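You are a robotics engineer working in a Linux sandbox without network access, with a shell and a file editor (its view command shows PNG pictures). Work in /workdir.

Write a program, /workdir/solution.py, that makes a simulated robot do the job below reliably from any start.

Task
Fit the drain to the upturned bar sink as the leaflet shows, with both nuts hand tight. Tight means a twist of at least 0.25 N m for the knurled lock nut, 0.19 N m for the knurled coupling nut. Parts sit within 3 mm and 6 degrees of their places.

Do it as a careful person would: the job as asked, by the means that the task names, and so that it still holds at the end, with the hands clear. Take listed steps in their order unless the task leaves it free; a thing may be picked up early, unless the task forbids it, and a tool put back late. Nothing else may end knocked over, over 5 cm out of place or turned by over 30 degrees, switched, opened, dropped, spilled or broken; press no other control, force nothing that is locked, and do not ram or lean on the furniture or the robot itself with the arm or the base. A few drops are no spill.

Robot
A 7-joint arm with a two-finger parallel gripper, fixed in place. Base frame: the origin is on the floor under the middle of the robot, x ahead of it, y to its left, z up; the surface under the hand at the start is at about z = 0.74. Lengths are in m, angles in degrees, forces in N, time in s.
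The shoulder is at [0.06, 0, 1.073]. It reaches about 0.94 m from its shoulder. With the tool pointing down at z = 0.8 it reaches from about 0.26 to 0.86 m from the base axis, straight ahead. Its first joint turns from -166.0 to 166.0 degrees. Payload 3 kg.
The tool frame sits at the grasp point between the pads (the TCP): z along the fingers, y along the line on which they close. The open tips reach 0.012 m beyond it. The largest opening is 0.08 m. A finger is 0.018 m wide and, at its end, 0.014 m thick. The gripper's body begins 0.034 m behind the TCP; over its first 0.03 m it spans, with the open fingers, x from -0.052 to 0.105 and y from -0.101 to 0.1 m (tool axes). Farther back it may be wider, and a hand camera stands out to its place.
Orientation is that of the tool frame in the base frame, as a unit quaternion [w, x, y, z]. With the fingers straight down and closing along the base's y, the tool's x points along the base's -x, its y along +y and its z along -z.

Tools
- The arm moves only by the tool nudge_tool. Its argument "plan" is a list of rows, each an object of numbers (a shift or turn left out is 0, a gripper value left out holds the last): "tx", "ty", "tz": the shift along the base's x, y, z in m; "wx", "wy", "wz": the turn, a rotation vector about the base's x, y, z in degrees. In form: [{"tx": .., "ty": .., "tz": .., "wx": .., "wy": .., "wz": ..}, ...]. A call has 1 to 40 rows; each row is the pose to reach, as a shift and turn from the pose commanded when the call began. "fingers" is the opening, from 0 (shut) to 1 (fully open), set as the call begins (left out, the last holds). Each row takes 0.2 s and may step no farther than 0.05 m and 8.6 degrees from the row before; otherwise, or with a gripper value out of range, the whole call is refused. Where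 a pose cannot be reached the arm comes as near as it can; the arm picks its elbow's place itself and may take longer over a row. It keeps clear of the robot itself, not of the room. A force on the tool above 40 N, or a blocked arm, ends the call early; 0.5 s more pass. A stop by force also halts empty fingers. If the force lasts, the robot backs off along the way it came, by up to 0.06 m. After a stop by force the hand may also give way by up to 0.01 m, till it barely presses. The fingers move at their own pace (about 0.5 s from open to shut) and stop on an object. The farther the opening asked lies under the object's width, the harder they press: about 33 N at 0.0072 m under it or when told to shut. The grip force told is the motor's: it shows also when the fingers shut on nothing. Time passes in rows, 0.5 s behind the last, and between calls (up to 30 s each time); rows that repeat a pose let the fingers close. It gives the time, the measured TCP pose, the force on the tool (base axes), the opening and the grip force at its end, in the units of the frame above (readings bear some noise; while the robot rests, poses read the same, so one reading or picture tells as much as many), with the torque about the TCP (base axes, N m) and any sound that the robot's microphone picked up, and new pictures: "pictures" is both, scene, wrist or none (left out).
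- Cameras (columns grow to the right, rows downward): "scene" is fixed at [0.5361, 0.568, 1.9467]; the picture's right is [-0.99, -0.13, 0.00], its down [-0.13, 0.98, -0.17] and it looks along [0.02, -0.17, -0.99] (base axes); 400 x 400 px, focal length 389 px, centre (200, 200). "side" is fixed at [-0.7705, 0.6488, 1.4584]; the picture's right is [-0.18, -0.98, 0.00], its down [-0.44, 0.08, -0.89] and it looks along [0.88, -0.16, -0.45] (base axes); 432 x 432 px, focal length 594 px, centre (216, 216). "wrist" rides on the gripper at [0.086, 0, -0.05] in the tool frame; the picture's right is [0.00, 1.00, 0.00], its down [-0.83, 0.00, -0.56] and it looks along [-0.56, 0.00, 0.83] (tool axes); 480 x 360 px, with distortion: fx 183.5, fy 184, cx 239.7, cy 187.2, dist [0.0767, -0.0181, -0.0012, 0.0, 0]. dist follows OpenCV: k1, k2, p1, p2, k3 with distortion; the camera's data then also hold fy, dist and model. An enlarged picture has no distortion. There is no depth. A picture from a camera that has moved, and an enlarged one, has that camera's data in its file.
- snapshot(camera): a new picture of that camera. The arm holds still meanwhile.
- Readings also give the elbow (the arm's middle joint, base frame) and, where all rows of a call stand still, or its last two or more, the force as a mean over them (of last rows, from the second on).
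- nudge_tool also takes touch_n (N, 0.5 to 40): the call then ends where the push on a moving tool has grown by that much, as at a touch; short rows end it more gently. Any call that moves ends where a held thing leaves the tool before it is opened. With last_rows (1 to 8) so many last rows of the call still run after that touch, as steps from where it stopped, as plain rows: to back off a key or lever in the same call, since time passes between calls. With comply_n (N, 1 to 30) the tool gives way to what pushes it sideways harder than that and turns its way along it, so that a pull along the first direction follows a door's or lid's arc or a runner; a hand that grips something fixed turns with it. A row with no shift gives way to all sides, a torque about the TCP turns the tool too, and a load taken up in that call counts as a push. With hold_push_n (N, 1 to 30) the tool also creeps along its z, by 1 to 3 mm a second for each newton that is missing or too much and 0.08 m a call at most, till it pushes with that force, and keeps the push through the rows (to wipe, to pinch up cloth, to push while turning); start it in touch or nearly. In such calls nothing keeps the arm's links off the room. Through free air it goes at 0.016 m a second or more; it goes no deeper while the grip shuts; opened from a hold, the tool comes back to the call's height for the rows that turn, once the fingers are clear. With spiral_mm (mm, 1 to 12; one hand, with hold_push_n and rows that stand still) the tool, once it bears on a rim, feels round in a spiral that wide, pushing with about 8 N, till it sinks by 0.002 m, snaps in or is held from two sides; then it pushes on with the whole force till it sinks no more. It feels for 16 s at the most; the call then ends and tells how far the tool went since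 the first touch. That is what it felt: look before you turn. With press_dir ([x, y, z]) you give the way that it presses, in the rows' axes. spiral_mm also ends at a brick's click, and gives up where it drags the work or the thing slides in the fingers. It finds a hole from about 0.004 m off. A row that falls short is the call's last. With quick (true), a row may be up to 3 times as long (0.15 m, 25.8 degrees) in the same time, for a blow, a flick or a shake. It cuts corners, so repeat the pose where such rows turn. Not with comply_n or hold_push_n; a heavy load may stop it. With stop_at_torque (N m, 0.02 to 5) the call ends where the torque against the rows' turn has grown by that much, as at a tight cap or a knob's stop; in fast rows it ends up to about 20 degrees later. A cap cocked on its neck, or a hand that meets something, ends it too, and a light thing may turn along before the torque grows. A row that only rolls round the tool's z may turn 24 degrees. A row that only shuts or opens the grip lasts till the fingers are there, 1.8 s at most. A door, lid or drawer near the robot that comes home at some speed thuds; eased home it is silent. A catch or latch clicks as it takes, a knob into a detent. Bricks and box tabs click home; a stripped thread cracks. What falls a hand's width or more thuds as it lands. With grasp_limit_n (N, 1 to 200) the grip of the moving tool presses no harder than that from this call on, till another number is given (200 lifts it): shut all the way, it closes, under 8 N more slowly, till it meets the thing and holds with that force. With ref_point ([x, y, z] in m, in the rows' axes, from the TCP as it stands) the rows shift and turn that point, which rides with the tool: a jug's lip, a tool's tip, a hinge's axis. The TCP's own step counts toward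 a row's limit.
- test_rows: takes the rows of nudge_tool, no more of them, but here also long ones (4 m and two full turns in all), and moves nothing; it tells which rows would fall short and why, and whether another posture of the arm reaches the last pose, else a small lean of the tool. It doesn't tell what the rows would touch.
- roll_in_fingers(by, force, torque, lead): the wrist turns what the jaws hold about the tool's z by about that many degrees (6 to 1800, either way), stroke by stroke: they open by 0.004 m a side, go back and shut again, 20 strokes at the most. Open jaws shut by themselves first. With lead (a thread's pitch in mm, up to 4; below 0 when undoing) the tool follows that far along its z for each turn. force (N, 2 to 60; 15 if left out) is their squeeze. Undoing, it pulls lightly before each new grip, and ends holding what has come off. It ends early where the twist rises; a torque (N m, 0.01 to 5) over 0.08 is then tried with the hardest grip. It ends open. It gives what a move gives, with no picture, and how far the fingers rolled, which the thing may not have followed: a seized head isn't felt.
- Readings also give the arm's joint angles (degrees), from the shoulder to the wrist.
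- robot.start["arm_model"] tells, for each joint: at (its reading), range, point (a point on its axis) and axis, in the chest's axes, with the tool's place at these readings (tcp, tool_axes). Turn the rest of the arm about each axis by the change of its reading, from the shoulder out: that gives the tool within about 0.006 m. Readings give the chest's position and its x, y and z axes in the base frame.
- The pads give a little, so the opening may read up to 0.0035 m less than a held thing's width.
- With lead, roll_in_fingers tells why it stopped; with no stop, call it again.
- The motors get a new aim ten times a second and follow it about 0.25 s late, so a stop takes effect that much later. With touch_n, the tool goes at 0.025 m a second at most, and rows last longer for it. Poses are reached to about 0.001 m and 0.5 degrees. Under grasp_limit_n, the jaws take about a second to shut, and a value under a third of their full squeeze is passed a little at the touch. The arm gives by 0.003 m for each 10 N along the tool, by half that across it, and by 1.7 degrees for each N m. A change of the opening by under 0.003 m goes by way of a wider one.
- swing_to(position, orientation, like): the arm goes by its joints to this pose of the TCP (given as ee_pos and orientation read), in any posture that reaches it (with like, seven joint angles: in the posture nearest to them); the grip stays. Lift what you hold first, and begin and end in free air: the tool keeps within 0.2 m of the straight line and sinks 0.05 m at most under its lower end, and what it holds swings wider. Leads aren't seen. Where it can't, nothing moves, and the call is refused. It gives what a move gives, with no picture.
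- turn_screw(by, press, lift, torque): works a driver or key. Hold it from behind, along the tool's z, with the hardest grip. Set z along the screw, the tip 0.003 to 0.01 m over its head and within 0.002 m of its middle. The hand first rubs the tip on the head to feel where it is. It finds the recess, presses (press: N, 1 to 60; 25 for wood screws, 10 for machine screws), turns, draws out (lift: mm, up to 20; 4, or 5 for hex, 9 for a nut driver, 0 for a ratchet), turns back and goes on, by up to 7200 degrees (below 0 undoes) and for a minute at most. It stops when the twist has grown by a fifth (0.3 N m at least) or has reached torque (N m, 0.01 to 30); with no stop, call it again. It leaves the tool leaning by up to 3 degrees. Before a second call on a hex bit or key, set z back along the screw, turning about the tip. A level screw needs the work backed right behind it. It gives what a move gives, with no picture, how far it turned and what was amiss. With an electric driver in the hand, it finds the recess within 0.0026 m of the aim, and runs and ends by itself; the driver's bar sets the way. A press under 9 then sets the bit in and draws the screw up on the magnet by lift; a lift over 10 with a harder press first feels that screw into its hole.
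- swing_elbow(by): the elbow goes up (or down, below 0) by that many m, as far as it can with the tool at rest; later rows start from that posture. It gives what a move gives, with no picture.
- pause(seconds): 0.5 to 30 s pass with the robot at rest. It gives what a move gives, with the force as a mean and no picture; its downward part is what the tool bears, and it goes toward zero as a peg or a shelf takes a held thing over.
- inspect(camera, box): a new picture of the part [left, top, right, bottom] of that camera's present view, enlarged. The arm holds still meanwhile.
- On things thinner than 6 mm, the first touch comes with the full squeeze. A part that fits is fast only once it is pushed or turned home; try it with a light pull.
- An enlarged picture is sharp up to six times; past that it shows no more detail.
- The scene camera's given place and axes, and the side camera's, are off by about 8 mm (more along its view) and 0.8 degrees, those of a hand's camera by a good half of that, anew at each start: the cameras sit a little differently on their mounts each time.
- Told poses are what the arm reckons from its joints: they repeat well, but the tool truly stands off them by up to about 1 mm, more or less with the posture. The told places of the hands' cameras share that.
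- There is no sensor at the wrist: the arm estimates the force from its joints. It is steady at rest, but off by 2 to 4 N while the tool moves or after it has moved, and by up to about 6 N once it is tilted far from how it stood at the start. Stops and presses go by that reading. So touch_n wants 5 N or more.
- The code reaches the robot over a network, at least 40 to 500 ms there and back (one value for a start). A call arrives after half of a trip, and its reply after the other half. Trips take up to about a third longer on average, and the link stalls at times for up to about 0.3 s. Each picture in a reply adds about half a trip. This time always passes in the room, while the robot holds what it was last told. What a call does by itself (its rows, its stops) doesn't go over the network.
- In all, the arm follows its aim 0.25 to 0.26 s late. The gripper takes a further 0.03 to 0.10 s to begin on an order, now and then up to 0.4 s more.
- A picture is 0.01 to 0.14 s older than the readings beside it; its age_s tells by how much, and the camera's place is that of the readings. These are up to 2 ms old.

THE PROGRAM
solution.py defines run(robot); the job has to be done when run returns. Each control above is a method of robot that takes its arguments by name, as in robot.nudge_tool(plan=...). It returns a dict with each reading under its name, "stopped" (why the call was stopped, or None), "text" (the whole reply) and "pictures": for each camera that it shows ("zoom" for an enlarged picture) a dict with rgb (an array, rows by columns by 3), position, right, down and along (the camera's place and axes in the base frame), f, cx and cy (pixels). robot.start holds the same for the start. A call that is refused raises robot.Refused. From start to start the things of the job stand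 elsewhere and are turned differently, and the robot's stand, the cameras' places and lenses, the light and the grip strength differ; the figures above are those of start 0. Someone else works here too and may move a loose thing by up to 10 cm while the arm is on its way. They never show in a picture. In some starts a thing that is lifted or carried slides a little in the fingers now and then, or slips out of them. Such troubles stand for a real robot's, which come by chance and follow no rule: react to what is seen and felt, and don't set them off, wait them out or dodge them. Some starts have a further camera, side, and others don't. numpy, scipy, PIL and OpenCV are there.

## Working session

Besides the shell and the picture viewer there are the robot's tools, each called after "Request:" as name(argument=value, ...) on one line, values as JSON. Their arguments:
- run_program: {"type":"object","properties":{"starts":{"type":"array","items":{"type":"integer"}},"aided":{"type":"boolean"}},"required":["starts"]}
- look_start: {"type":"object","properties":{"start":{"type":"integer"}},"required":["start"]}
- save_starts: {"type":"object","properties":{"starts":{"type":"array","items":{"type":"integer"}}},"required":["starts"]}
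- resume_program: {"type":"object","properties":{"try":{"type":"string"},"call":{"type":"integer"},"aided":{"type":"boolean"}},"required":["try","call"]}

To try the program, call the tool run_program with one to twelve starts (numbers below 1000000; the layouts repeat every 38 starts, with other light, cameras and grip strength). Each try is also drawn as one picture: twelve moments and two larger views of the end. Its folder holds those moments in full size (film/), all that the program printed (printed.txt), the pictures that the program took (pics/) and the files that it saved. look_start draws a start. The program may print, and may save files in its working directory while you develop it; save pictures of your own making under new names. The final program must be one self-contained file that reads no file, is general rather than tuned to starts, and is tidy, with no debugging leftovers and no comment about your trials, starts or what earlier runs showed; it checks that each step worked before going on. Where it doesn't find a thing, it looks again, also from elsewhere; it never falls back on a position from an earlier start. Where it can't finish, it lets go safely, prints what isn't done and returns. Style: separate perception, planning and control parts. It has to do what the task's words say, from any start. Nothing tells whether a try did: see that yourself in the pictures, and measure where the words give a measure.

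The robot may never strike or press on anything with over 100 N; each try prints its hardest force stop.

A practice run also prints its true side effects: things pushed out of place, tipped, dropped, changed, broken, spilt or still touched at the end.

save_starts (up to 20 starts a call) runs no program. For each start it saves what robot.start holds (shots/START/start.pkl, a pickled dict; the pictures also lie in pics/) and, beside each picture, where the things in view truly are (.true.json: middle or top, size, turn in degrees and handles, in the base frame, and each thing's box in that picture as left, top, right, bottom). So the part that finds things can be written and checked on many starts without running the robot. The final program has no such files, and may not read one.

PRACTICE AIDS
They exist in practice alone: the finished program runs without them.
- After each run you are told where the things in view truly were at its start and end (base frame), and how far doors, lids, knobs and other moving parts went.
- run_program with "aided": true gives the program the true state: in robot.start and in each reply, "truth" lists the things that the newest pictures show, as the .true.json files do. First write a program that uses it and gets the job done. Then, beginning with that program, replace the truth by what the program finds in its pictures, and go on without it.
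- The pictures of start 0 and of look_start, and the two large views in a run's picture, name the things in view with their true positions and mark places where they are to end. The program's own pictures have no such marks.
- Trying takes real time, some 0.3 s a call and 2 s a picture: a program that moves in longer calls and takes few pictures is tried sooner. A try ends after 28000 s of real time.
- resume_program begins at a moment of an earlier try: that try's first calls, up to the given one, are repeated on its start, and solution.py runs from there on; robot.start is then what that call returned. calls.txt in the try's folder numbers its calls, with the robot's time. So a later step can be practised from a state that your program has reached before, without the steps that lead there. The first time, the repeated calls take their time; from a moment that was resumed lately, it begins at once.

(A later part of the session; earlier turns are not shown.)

```bash
cd /workdir && cat src/a_shapes.py src/b_percept.py
```

```text
"""Fits the drain to the upturned bar sink, in the order of the leaflet.

The parts of this file: shapes, perception, planning, control, and the job itself.
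Lengths are in m and angles in degrees, unless a name or a comment says otherwise.
"""
import contextlib
import copy
import functools
import itertools
from dataclasses import dataclass

import cv2
import numpy as np
from scipy.optimize import least_squares
from scipy.spatial.transform import Rotation

MM = 0.001
UP = np.array([0.0, 0.0, 1.0])
TABLE_Z = 0.74


class Failure(Exception):
    """A step did not work."""


class NoWay(Failure):
    """No pose or path was found; nothing has moved."""


class Slip(Failure):
    """The part has left the fingers."""


def unit(v):
    v = np.asarray(v, float)
    return v / (np.linalg.norm(v, axis=-1, keepdims=True) + 1e-12)


def turn(rotvec):
    """The matrix of a rotation vector in degrees."""
    return Rotation.from_rotvec(np.asarray(rotvec, float), degrees=True).as_matrix()


def rotvec_of(matrix):
    return Rotation.from_matrix(matrix).as_rotvec(degrees=True)


def turn_onto(a, b):
    """The shortest turn that takes direction a to direction b."""
    axis = np.cross(a, b)
    if np.linalg.norm(axis) < 1e-9:
        axis = np.cross(a, [1.0, 0.0, 0.0] if abs(a[0]) < 0.9 else [0.0, 1.0, 0.0])
    return turn(unit(axis) * angle_between(a, b))


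def angle_between(a, b):
    return float(np.degrees(np.arccos(np.clip(unit(a) @ unit(b), -1, 1))))


def heading(yaw):
    return np.array([np.cos(np.radians(yaw)), np.sin(np.radians(yaw)), 0.0])


def azimuth(v):
    return float(np.degrees(np.arctan2(v[1], v[0])))


def wrap(angle):
    return (angle + 180.0) % 360.0 - 180.0


def flat(v):
    return np.array([v[0], v[1], 0.0])


def apart(a, b):
    """The distance between two points as seen from above."""
    return float(np.hypot(a[0] - b[0], a[1] - b[1]))


@dataclass
class Pose:
    """A frame: its origin, and its axes as the columns of a matrix."""
    p: np.ndarray
    R: np.ndarray

    @property
    def axis(self):
        return self.R[:, 2]

    def to_world(self, points):
        return np.asarray(points) @ self.R.T + self.p

    def to_local(self, points):
        return (np.asarray(points) - self.p) @ self.R

    def __matmul__(self, other):
        return Pose(self.to_world(other.p), self.R @ other.R)

    def inverse(self):
        return Pose(-self.R.T @ self.p, self.R.T)

    def shifted(self, by):
        return Pose(self.p + by, self.R)

    def turned(self, rotation, about):
        return Pose(about + rotation @ (self.p - about), rotation @ self.R)


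def outside(*beyond):
    """The distance from a solid, given how far beyond each of its faces the points lie."""
    beyond = np.array(beyond)
    return np.linalg.norm(beyond.clip(0), axis=0) + np.minimum(beyond.max(axis=0), 0)


def lattice(reach, step):
    axes = [np.arange(-round(r / step), round(r / step) + 1) * step for r in reach]
    return np.stack(np.meshgrid(*axes), axis=-1).reshape(-1, 3)


def upright(point):
    return Pose(np.array(point, float), np.eye(3))


# ======================================================================================
# Shapes
# ======================================================================================

class Lathe:
    """A round thing. Its frame sits in its middle, with z along its axis.

    section: the corners of its cross-section as (radius, height over its foot) in mm.
    rims: those corners that show as edges. walls: (radius, from, to) of long outer walls.
    tint: its colour, as the logarithms of red to green, green to blue and green to the surroundings.
    """
    CELL = 0.25 * MM

    def __init__(self, name, tint, section, rims, walls=()):
        self.name, self.tint = name, np.array(tint)
        section = np.array(section, float) * MM
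        self.radius, self.height = section.max(axis=0)
        self.bore = section[:, 0].min()
        self.section = section - [0, self.height / 2]
        self.rims = np.array(rims, float) * MM - [0, self.height / 2]
        self.walls = [np.array(w) * MM - [0, self.height / 2, self.height / 2] for w in walls]
        self.solid = np.zeros((int(self.height / self.CELL) + 2, int(self.radius / self.CELL) + 2), np.uint8)
        cv2.fillPoly(self.solid, [np.round(section / self.CELL).astype(np.int32)], 1)
        self.solid = cv2.erode(self.solid, np.ones((3, 3), np.uint8), borderValue=0)

    def outline(self, eye, step):
        """Points on the edges and their directions, for an eye in the thing's own frame."""
        points, tangents = [], []
        for r, z in self.rims:
            a = np.linspace(0, 2 * np.pi, max(12, int(2 * np.pi * r / step)), endpoint=False)
            points.append(np.c_[r * np.cos(a), r * np.sin(a), np.full(len(a), z)])
            tangents.append(np.c_[-np.sin(a), np.cos(a), 0 * a])
        for r, low, high in self.walls:
            spread = np.degrees(np.arccos(min(1.0, r / (np.hypot(*eye[:2]) + 1e-9))))
            for side in (-spread, spread) if spread > 20 else ():
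                z = np.arange(low, high, 1.6 * step)
                points.append(r * heading(azimuth(eye) + side) + z[:, None] * UP)
                tangents.append(np.tile(UP, (len(z), 1)))
        return np.vstack(points), np.vstack(tangents)

    def swatch(self, eye):
        """Points on the faces that the eye (own frame) sees, and the tint that they have."""
        middles = [a + share * (b - a) for a, b in zip(self.section, np.roll(self.section, -1, axis=0))
                   for share in (0.35, 0.65) if np.linalg.norm(b - a) > 2.5 * MM]
        points = np.array([r * heading(a) + z * UP for r, z in middles for a in range(0, 360, 15)])
        return points[~self.hides(points, eye)], self.tint

    def hides(self, points, eye):
        """Which of the points (own frame) the thing hides from the eye."""
        way = unit(eye - points)
        size = np.hypot(self.radius, self.height / 2)
        nearest = -(points * way).sum(axis=1, keepdims=True)
        along = nearest + np.arange(-size, size, 0.7 * MM)
        q = points[:, None] + along[..., None] * way[:, None]
        row = np.round((q[..., 2] + self.height / 2) / self.CELL).astype(int)
        col = np.round(np.hypot(q[..., 0], q[..., 1]) / self.CELL).astype(int)
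        inside = self.solid[row.clip(0, self.solid.shape[0] - 1), col.clip(0, self.solid.shape[1] - 1)]
        return ((inside > 0) & (along > 0.5 * MM)).any(axis=1)

    def depth(self, axis):
        """How far its lowest point lies under its middle when its axis points that way."""
        return float((self.section[:, 0] * np.hypot(*axis[:2]) - self.section[:, 1] * axis[2]).max())

    def frame(self, margin=0.0):
        """Points round the thing, that far outside it."""
        return np.array([(self.radius + margin) * heading(a) + side * (self.height + margin) / 2 * UP
                         for a in range(0, 360, 20) for side in (-1, 1)])

    def distance(self, points):
        radius = self.walls[0][0] if self.walls else self.radius
        return outside(np.hypot(points[:, 0], points[:, 1]) - radius, np.abs(points[:, 2]) - self.height / 2)


class Tube(Lathe):
    """A chrome tube. Its wall mirrors what is round it, so it is told by its dark mouth where that shows."""
    MOUTH_TINT = np.array([0.15, 0.18, -0.9])

    def swatch(self, eye):
        end = np.sign(eye[2]) * self.height / 2 * UP
        if angle_between(eye - end, end) > 60:
            return super().swatch(eye)
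        return np.array([end + share * self.bore * heading(a) for share in (0.35, 0.7) for a in range(0, 360, 30)]), self.MOUTH_TINT


class Block:
    """A box between two corners."""

    def __init__(self, low, high):
        self.low, self.high = np.minimum(low, high), np.maximum(low, high)

    def hides(self, points, eye):
        way = eye - points + 1e-12
        a, b = (self.low - points) / way, (self.high - points) / way
        enter, leave = np.minimum(a, b).max(axis=1), np.maximum(a, b).min(axis=1)
        return (enter < leave) & (leave > 0) & (enter < 1)

    def distance(self, points):
        return outside(*np.maximum(self.low - points, points - self.high).T)

    def surface(self, step):
        axes = [np.linspace(a, b, int(np.ceil((b - a) / step)) + 1) for a, b in zip(self.low, self.high)]
        grid = np.stack(np.meshgrid(*axes), axis=-1).reshape(-1, 3)
        return grid[((grid == self.low) | (grid == self.high)).any(axis=1)]


def ring(name, tint, inner, outer, height):
    corners = [(inner, 0), (outer, 0), (outer, height), (inner, height)]
    return Lathe(name, tint, corners, corners)


GASKET = ring("rubber gasket", (0.1, 0.07, -0.75), 23.8, 29, 3.5)
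FIBRE_RING = ring("fibre friction ring", (0.58, 0.13, -0.25), 23.8, 29, 1.9)
PRESSURE_RING = Lathe("pressure ring", (0.08, 0.08, 0.08),
                      [(23.8, 0), (29, 0), (29, 9), (24.8, 9), (23.8, 8)],
                      [(23.8, 0), (29, 0), (29, 9), (24.8, 9), (23.8, 8)])
LOCK_NUT = Lathe("knurled lock nut", (0.23, 0.48, -0.15),
                 [(23.6, 0), (28.5, 0), (28.5, 12.2), (28, 13), (23.6, 13)],
                 [(23.6, 0.4), (28.4, 0), (28.1, 13), (23.6, 13)])
WASHER = Lathe("flanged washer", (0.05, 0.08, 0.15),
               [(11.4, 0), (13.6, 0), (14.4, 1), (14.4, 8), (18, 8), (18, 9.8), (13.8, 9.8), (13.8, 16.5),
                (12.8, 18), (11.4, 18)],
               [(11.4, 0), (13.6, 0), (18, 8), (18, 9.6), (12.8, 18), (11.4, 18)])
TAILPIECE = Tube("chrome tailpiece", (0.14, 0.15, -0.2),
                 [(14.4, 0), (17.8, 0), (17.8, 1.5), (15.9, 1.5), (15.9, 90), (14.4, 90)],
                 [(14.4, 0), (17.8, 0), (17.8, 1.5), (15.9, 90), (14.4, 90)], walls=[(15.9, 5, 87)])
COUPLING_NUT = Lathe("knurled coupling nut", (0.05, 0.06, 0.25),
                     [(19.5, 0), (24.2, 0), (24.2, 15), (23.7, 16), (16.65, 16), (16.65, 13), (19.5, 13)],
                     [(19.5, 0), (24.0, 0), (23.8, 16), (16.65, 16), (16.65, 13)])
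HOLDER = ring("wooden holder", (0.17, 0.24, 0.12), 15.5, 25, 6)
RAILS_HEIGHT = 8 * MM
RAILS = Block([-14 * MM, -38 * MM, 0], [14 * MM, 38 * MM, RAILS_HEIGHT])
THIN_RINGS = (GASKET, FIBRE_RING)
WIDE_RINGS = (GASKET, FIBRE_RING, PRESSURE_RING, LOCK_NUT)
PARTS = (GASKET, FIBRE_RING, PRESSURE_RING, LOCK_NUT, WASHER, TAILPIECE, COUPLING_NUT)
PITCH = 2.2 * MM


def top_side(part, pose):
    """The direction in which the part's top lies. The wide rings are the same from both sides."""
    return -pose.axis if part in WIDE_RINGS and pose.axis[2] < 0 else pose.axis


def tilt(part, pose):
    return angle_between(top_side(part, pose), UP)


def has_toppled(part, pose):
    return tilt(part, pose) > 40


class Handling:
    """How a part is held and where it goes, in mm and N.

    width: what the fingers close on. toe: the height of the fingertips over the part's foot.
    entry: the top of what it has to pass; seat: where its foot comes to rest; both over the spud's mouth.
    """

    def __init__(self, force, width, toe, entry, seat):
        self.force = force
        self.width, self.toe, self.entry, self.seat = np.array([width, toe, entry, seat]) * MM


HANDLING = {GASKET: Handling(15, 5.2, -4.5, 0, -48),
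            FIBRE_RING: Handling(8, 58, -4.5, 0, -44.5),
            PRESSURE_RING: Handling(25, 58, 1.5, 0, -42.6),
            LOCK_NUT: Handling(25, 57, 2.5, 0, -27),
            WASHER: Handling(15, 27.6, 11.5, 0, -8),
            TAILPIECE: Handling(25, 31.8, 56, 10, 1.9),
            COUPLING_NUT: Handling(20, 48.4, 3, 92, 0)}
TIGHT_SEAT = {LOCK_NUT: -33.6 * MM, COUPLING_NUT: -8 * MM}
TIGHT_TWIST = {LOCK_NUT: 0.25, COUPLING_NUT: 0.19}
LONGEST_STROKE = {LOCK_NUT: 145, COUPLING_NUT: 70}
TRIAL_STROKE = 40


class Sink:
    """The upturned sink. Its frame sits in the mouth of the spud; the label lies toward -y."""
    name = "bar sink"
    SPUD_HEIGHT = 48 * MM
    SHOULDER = -24 * MM
    HEIGHT = 158 * MM
    BOARD_THICKNESS = 9 * MM
    SPUD = Lathe("spud", (0.1, 0.1, 0), [(15, 0), (22.7, 0), (22.7, 21.5), (18, 26), (18, 34), (18.7, 35), (18.7, 46.5),
                          (17.6, 48), (16, 48), (15, 47)], [(15, 47)])
    SPUD_MIDDLE = np.array([0, 0, -SPUD_HEIGHT / 2])
    BOWL = Block(np.array([-100, -100, -158]) * MM, np.array([100, 100, -50]) * MM)
    PATCHES = np.array([(42, 82, -55, 55, -47.4), (-82, -42, -55, 55, -47.4), (-35, 35, -75, -55, -47.7)]) * MM

    def frame(self, half):
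        """Points round the spud and the bottom, out to half on each side."""
        return np.array([(x, y, -self.SPUD_HEIGHT) for x in (-half, half) for y in (-half, half)] + [(0, 0, 0.02)])

    def outline(self, eye, step):
        points, tangents = self.SPUD.outline(eye - self.SPUD_MIDDLE, step / 3)
        points, tangents = [points + self.SPUD_MIDDLE], [tangents]
        for left, right, near, far, z in self.PATCHES:
            corners = np.array([(left, near, z), (right, near, z), (right, far, z), (left, far, z)])
            for a, b in zip(corners, np.roll(corners, -1, axis=0)):
                length = np.linalg.norm(b - a)
                along = np.arange(2 * MM, length - MM, 1.5 * step)
                points.append(a + along[:, None] * unit(b - a))
                tangents.append(np.tile(unit(b - a), (len(along), 1)))
        return np.vstack(points), np.vstack(tangents)

    def hides(self, points, eye):
        return self.SPUD.hides(points - self.SPUD_MIDDLE, eye - self.SPUD_MIDDLE) | self.BOWL.hides(points, eye)


SINK = Sink()
TIP = 12 * MM
FULL_GAP = 0.08


def finger_blocks(gap):
    """The two fingers in the tool frame."""
    blocks = []
    for side in (-1, 1):
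        for x, inner, outer, low, high in ((9.5, -1.5, 14, -11, 12), (10.5, 5, 21, -22, -11), (11, 10, 27, -36, -22)):
            blocks.append(Block([-x * MM, side * (gap / 2 + inner * MM), low * MM],
                                [x * MM, side * (gap / 2 + outer * MM), high * MM]))
    return blocks


PALM = Block(np.array([-20, -102, -100]) * MM, np.array([20, 102, -34]) * MM)
BODY_BLOCKS = (PALM,
               Block(np.array([-53, -30, -100]) * MM, np.array([-28, 30, -58]) * MM),
               Block(np.array([68, -16, -80]) * MM, np.array([106, 16, -38]) * MM),
               Block(np.array([20, -7, -102]) * MM, np.array([75, 7, -65]) * MM),
               Block(np.array([-46, -46, -260]) * MM, np.array([46, 46, -100]) * MM))


# ======================================================================================
# Perception
# ======================================================================================

LEAST_SCORE, FAIR_SCORE, SURE_SCORE = 0.25, 0.38, 0.55


class View:
    """One picture with its camera, and the edges in it.

    mount: how the camera truly stands off its told place, in its own axes.
    screens: (shape, pose) pairs of things that may stand in the way.
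    """

    def __init__(self, picture, mount=None, screens=()):
        self.rgb = np.ascontiguousarray(picture["rgb"])
        u, _, vt = np.linalg.svd(np.array([picture["right"], picture["down"], picture["along"]], float).T)
< truncated lines 373-418 >
...ges is None:
            self._edges = find_edges(self.tone)
        return self._edges

    def field(self, blur):
        if blur not in self._fields:
            self._fields[blur] = spread_edges(self.edges()[0], blur)
        return self._fields[blur]


def sample(image, xy):
    """The image's values at the pixels xy, an array of any shape."""
    points = np.asarray(xy, np.float32).reshape(-1, 2)
    padded = np.resize(points, (max(1, -(-len(points) // 1024)), 1024, 2))
    values = cv2.remap(image, padded, None, cv2.INTER_LINEAR, borderMode=cv2.BORDER_CONSTANT)
    return values.reshape((-1,) + image.shape[2:])[:len(points)].reshape(np.shape(xy)[:-1] + image.shape[2:])


def find_edges(tone):
    """Thin colour edges as (cos, sin) of twice their normal's angle, and the level of the grain."""
    gx = cv2.Sobel(tone, cv2.CV_32F, 1, 0, scale=1 / 8)
    gy = cv2.Sobel(tone, cv2.CV_32F, 0, 1, scale=1 / 8)
    double = np.dstack([(gx * gx - gy * gy).sum(axis=2), 2 * (gx * gy).sum(axis=2)])
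    power = np.linalg.norm(double, axis=2)
    strength = np.sqrt(power)
    grain = max(float(np.percentile(strength[strength > 0], 40)), 0.6) if strength.any() else 1.0
    angle = np.arctan2(double[..., 1], double[..., 0]) / 2
    across = np.dstack([np.cos(angle), np.sin(angle)])
    grid = np.dstack(np.meshgrid(*(np.arange(n, dtype=np.float32) for n in tone.shape[1::-1])))
    ridge = (strength >= sample(strength, grid + across)) & (strength > sample(strength, grid - across))
    weight = ridge * power / (power + (3.5 * grain) ** 2) * np.abs(across).max(axis=2).clip(0.75, 1)
    return (double / (power[..., None] + 1e-9) * weight[..., None]).astype(np.float32), grain


def spread_edges(edges, blur):
    """Edges blurred so that one clear line still reads about 1 along its middle."""
    field = cv2.GaussianBlur(edges, (0, 0), blur) * np.float32(blur * np.sqrt(2 * np.pi))
    return field / np.maximum(1, np.linalg.norm(field, axis=2, keepdims=True))


def visible_outline(view, shape, pose, step):
    """The edge points that the view should show (shape's frame), their pixels and their normals."""
    eye = pose.to_local(view.camera.p)
    points, tangents = shape.outline(eye, step)
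    keep = view.shows(pose.to_world(points))
    keep[keep] = ~shape.hides(points[keep], eye)
    points, tangents = points[keep], tangents[keep]
    xy = view.project(pose.to_world(points))
    along = view.project(pose.to_world(points + 0.2 * MM * tangents)) - xy
    keep = np.linalg.norm(along, axis=1) > 0.25 * 0.2 * MM * view.scale(pose.p)
    return points[keep], xy[keep], unit(along[keep]) @ np.array([[0, 1], [-1, 0]])


def agreement(views, shape, pose, shifts, tolerance, step=2.5 * MM, crosswise=False):
    """How well the pictures' edges bear the shape out (0 to 1) at each shift from the pose.

    crosswise: only those edges count that run across the main direction, which no straight lines can mimic.
    """
    total, count = np.zeros(len(shifts)), 0
    for view in views:
        points, _, normals = visible_outline(view, shape, pose, step)
        wanted = np.c_[normals[:, 0] ** 2 - normals[:, 1] ** 2, 2 * normals[:, 0] * normals[:, 1]]
        if crosswise:
            across = wanted @ unit(wanted.sum(axis=0)) < 0.3
            points, wanted = points[across], wanted[across]
        if len(points) == 0:
            continue
        field = view.field(max(0.8, round(tolerance * view.scale(pose.p) * 2) / 2))
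        xy = view.project(pose.to_world(points)[None] + shifts[:, None])
        total += (sample(field, xy) * wanted).sum(axis=(1, 2))
        count += len(points)
    return total / max(count, 25)


def search(views, shape, poses, reach):
    """The best of the poses, each shifted by up to reach along the base's axes; the first is favoured."""
    step = max(0.8 * MM, max(reach) / 8, 0.8 / max(v.scale(poses[0].p) for v in views))
    best = (-1.0, poses[0])
    for pose in poses:
        shifts = lattice(reach, step)
        scores = agreement(views, shape, pose, shifts, 0.5 * step, 4 * MM) * (1.08 if pose is poses[0] else 1)
        if scores.max() > best[0]:
            best = (float(scores.max()), pose.shifted(shifts[scores.argmax()]))
    pose = best[1]
    shifts = lattice(np.minimum(reach, 1.4 * step), step / 3)
    scores = agreement(views, shape, pose, shifts, 0.2 * step)
    return pose.shifted(shifts[scores.argmax()])


def match_edges(view, shape, pose, window, step=1.5 * MM):
    """Pairs the shape's outline with edges within window pixels: points, pixels found, normals."""
    points, xy, normals = visible_outline(view, shape, pose, step)
    offsets = np.arange(-window - 1.5, window + 1.6, 0.5)
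    line = xy[:, None] + offsets[:, None] * normals[:, None]
    side = normals[:, None, ::-1] * [1, -1]
    profile = (sample(view.tone, line + side) + sample(view.tone, line) + sample(view.tone, line - side)) / 3
    slope = np.linalg.norm(profile[:, 2:] - profile[:, :-2], axis=2)
    before, here, after = slope[:, :-2], slope[:, 1:-1], slope[:, 2:]
    offsets = offsets[2:-2]
    peak = (here > before) & (here >= after) & (here > 2.5 * view.edges()[1])
    merit = peak * np.sqrt(here) * np.exp(-(offsets / window) ** 2)
    rows, best = np.arange(len(points)), merit.argmax(axis=1)
    a, b, c = before[rows, best], here[rows, best], after[rows, best]
    keep = merit[rows, best] > 0
    found = xy + (offsets[best] + 0.25 * (a - c) / np.minimum(a - 2 * b + c, -1e-6))[:, None] * normals
    return points[keep], found[keep], normals[keep]


def edge_gaps(view, pose, match, camera=None):
    points, found, normals = match
    return ((view.project(pose.to_world(points), camera) - found) * normals).sum(axis=1)


def refine(views, shape, pose, give, windows=(3, 2, 1.5)):
    """Fits the pose to the edges. give: the play of its shift (mm) and turn (degrees) in its own axes."""
    give = np.array(give, float)

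    def moved(x):
        return pose @ Pose(x[:3] * give[:3] * MM, turn(x[3:] * give[3:]))

    x = np.zeros(6)
    for window in windows:
        matches = [match_edges(view, shape, moved(x), window) for view in views]
        x = least_squares(lambda y: np.concatenate([edge_gaps(v, moved(y), m) for v, m in zip(views, matches)] + [y]),
                          x, loss="soft_l1", f_scale=0.5, max_nfev=15).x
    return moved(x)


def fit_score(view, shape, pose, crosswise=False):
    return float(agreement([view], shape, pose, np.zeros((1, 3)), 0.3 * MM, 1.5 * MM, crosswise)[0])


def likeness(view, shape, pose):
    """How well the colour at that place suits the part (0 to 1). A lying tube mirrors all and has none of its own."""
    if shape is TAILPIECE and has_toppled(shape, pose):
        return 1.0
    points, wanted = shape.swatch(pose.to_local(view.camera.p))
    points = pose.to_world(points)
    points = points[view.shows(points)]
    if len(points) < 5:
        return 0.0
    red, green, blue = np.log(sample(view.rgb, view.project(points)) + 8.0).mean(axis=0)
    tint = np.array([red - green, green - blue, green - np.log(np.median(view.rgb[::4, ::4]) + 8)])
    unlike = np.linalg.norm((tint - wanted) / [0.09, 0.12, 0.25])
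    return float(np.exp(-0.5 * max(0.0, unlike - 1.3) ** 2))


@dataclass
class Sighting:
    shape: object
    pose: Pose
    fit: float
    colour: float = 1.0

    @property
    def score(self):
        return self.fit * (0.3 + 0.7 * self.colour)


def leaning(pose, angles, directions=8):
    """The pose, and the same tipped by each of the angles in several directions."""
    return [pose] + [pose @ Pose(np.zeros(3), turn(angle * heading(360 * k / directions)))
                     for angle in angles for k in range(directions)]


def examine(view, part, poses, reach):
    """Fits a part to the picture, beginning from the best of the poses. From afar, its height and tilt stay."""
    pose = search([view], part, poses, reach)
    give = (4, 4, 4, 8, 8, 0) if view.scale(pose.p) * MM > 2.2 else (4, 4, 0.3, 0.5, 0.5, 0)
    pose = refine([view], part, pose, give, (4, 2.5, 1.5))
    return Sighting(part, pose, fit_score(view, part, pose), likeness(view, part, pose))


def examine_both_ways(view, part, poses, reach):
    """The same for a part that may lie the other way round."""
    seen = examine(view, part, poses, reach)
    if part in WIDE_RINGS:
        return seen
    other = examine(view, part, [seen.pose @ Pose(np.zeros(3), turn([180, 0, 0]))], [3 * MM] * 3)
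    return max(seen, other, key=lambda sighting: sighting.fit)


def spot_part(view, part, floor, tile, ground):
    """Where a part may stand near the floor, a list of points with tile between them, on the ground's height."""
    peaks = []
    for point in floor:
        pose = upright(point + part.height / 2 * UP)
        step = max(2 * MM, 1.6 / view.scale(pose.p))
        shifts = lattice((0.6 * tile, 0.6 * tile, 0), step)
        scores = agreement([view], part, pose, shifts, 0.6 * step, 5 * MM)
        peaks.append((scores.max(), pose.shifted(shifts[scores.argmax()])))
    peaks = [(score * (0.3 + 0.7 * likeness(view, part, pose)), pose) for score, pose in peaks
             if score > 0.12 and view.holds(part, pose)]
    return [examine(view, part, rests(view, part, pose, ground), (8 * MM, 8 * MM, 0)) for pose in best_few(peaks, 3)]


def best_few(peaks, count):
    """The best poses of the (score, pose) pairs, without those that are much the same as a better one."""
    kept = []
    for score, pose in sorted(peaks, key=lambda peak: -peak[0]):
        if score > 0.1 and len(kept) < count and not any(alike(pose, other) for other in kept):
            kept.append(pose)
    return kept


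def rests(view, part, pose, ground):
    """How a part that shows at the pose may truly rest: on the ground there, tipped over an edge, or on rails."""
    sight = (view.camera.p - pose.p) / (view.camera.p - pose.p)[2]
    pose = pose.shifted((ground(pose.p) + part.depth(pose.axis) - pose.p[2]) * sight)
    poses = [pose] + [pose.shifted(RAILS_HEIGHT * sight)] * (part in THIN_RINGS)
    heights = ground(pose.to_world(part.frame(5 * MM)))
    if np.ptp(heights) > 5 * MM and part is not TAILPIECE:
        poses += leaning(pose.shifted((heights.max() - ground(pose.p)) * sight), [15])
    return poses


def stances(part):
    """Turns that point the part's axis in all directions."""
    step = 10 if part is TAILPIECE else 15
    return [turn(tip * heading(yaw)) for tip in range(0, 91 if part in WIDE_RINGS else 181, step)
            for yaw in np.linspace(0, 360, max(1, round(360 / step * np.sin(np.radians(tip)))), endpoint=False)]


def study(views, part, place):
    """Fits a part that may lie in any way to pictures from two sides. place: a point of the ground near it."""
    reach = max(0.036, 0.6 * part.height)
    shifts, peaks = lattice((reach, reach, 0), 3 * MM), []
    for stance in stances(part):
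        pose = Pose(place + part.depth(stance[:, 2]) * UP, stance)
        scores = agreement(views, part, pose, shifts, 2 * MM, 5 * MM)
        peaks.append((scores.max(), pose.shifted(shifts[scores.argmax()])))
    sightings = [Sighting(part, upright(place), 0.0)]
    for pose in best_few(peaks, 8):
        pose = search(views, part, leaning(pose, [5], 6), (8 * MM, 8 * MM, 12 * MM))
        pose = refine(views, part, pose, (4, 4, 4, 8, 8, 0), (6, 4, 2.5, 1.5))
        fit = min(max(fit_score(view, part, pose, crosswise=True) for view in views),
                  *(fit_score(view, part, pose) for view in views))
        sightings.append(Sighting(part, pose, fit, max(likeness(view, part, pose) for view in views)))
    return max(sightings, key=lambda sighting: sighting.score)


def novelties(before, now, was, points):
    """Where a view has edges that an earlier one lacks, as (amount, point) pairs.

    points: a square grid on the ground. was: where these lay when the earlier picture was taken.
    """
    slopes, shown = [], True
    for view, grid in ((before, was), (now, points)):
        slopes.append(np.linalg.norm(np.gradient(sample(view.tone, view.project(grid)), axis=(0, 1)), axis=(0, 3)))
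        shown &= view.shows(grid.reshape(-1, 3)).reshape(grid.shape[:2])
    fresh = (slopes[1] - 1.3 * cv2.dilate(slopes[0], np.ones((5, 5)))) / (3 * now.edges()[1]) - 0.5
    amount = cv2.GaussianBlur(fresh.clip(0, 1) * shown, (0, 0), 15)
    peaks = (amount == cv2.dilate(amount, np.ones((41, 41)))) & (amount > 0.025)
    return list(zip(amount[peaks], points[peaks]))


def alike(a, b):
    return np.linalg.norm(a.p - b.p) < 15 * MM and angle_between(a.axis, b.axis) < 25


def clash(a, b):
    """Whether two sightings cannot both be true."""
    return a.shape is b.shape or apart(a.pose.p, b.pose.p) < 0.6 * (a.shape.radius + b.shape.radius)


def spot_sink(view, places, tile):
    """Finds the sink by the pads on its bottom, near one of the places (of the spud's mouth)."""
    step = 7 * MM
    shifts = lattice((tile / 2, tile / 2, 0), step)
    peaks = []
    for place in places:
        for yaw in np.arange(0, 180, 7.5):
            pose = Pose(place, turn(yaw * UP))
            scores = agreement([view], SINK, pose, shifts, 0.5 * step, 7 * MM)
            peaks.append((scores.max(), pose.shifted(shifts[scores.argmax()])))
    sightings = []
    for _, pose in sorted(peaks, key=lambda peak: -peak[0])[:4]:
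        for half in (0, 180):
            sightings.append(examine_sink(view, [pose.turned(turn((half + a) * UP), pose.p) for a in (-3, 0, 3)], 8 * MM))
    return max(sightings, key=lambda s: s.score)


def examine_sink(view, poses, reach):
    pose = search([view], SINK, poses, (reach, reach, 0))
    pose = refine([view], SINK, pose, (3, 3, 1.5, 0, 0, 2))
    return Sighting(SINK, pose, fit_score(view, SINK, pose))


def calibrate(views, sink):
    """Fits the hand camera's mount and the sink's pose to pictures taken from several sides.

    Returns the mount, the sink's pose and the median misfit in pixels.
    """
    seen = []
    for view in views:
        pose = search([view], SINK, [sink.turned(turn(a * UP), sink.p) for a in (-2, 0, 2)], [14 * MM] * 3)
        seen.append(refine([view], SINK, pose, (5, 5, 5, 1.5, 1.5, 2), (5, 3, 2)))

    def unpack(x):
        return Pose(x[:3] * MM, turn(x[3:6])), Pose(sink.p + x[6:9] * MM, turn(x[9] * UP) @ sink.R)

    def gaps(x):
        mount, pose = unpack(x)
        return np.concatenate([edge_gaps(v, pose, m, v.told @ mount) for v, m in zip(views, matches)]
                              + [x[:3] / 10, x[3:6]])

    x = np.zeros(10)
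    for window in (2, 3, 2):
        matches = [match_edges(view, SINK, pose, window) for view, pose in zip(views, seen)]
        x = least_squares(gaps, x, loss="soft_l1", f_scale=0.5).x
        mount, pose = unpack(x)
        seen = [pose] * len(views)
        for view in views:
            view.camera = view.told @ mount
    return mount, pose, float(np.median(np.abs(gaps(x))))
```

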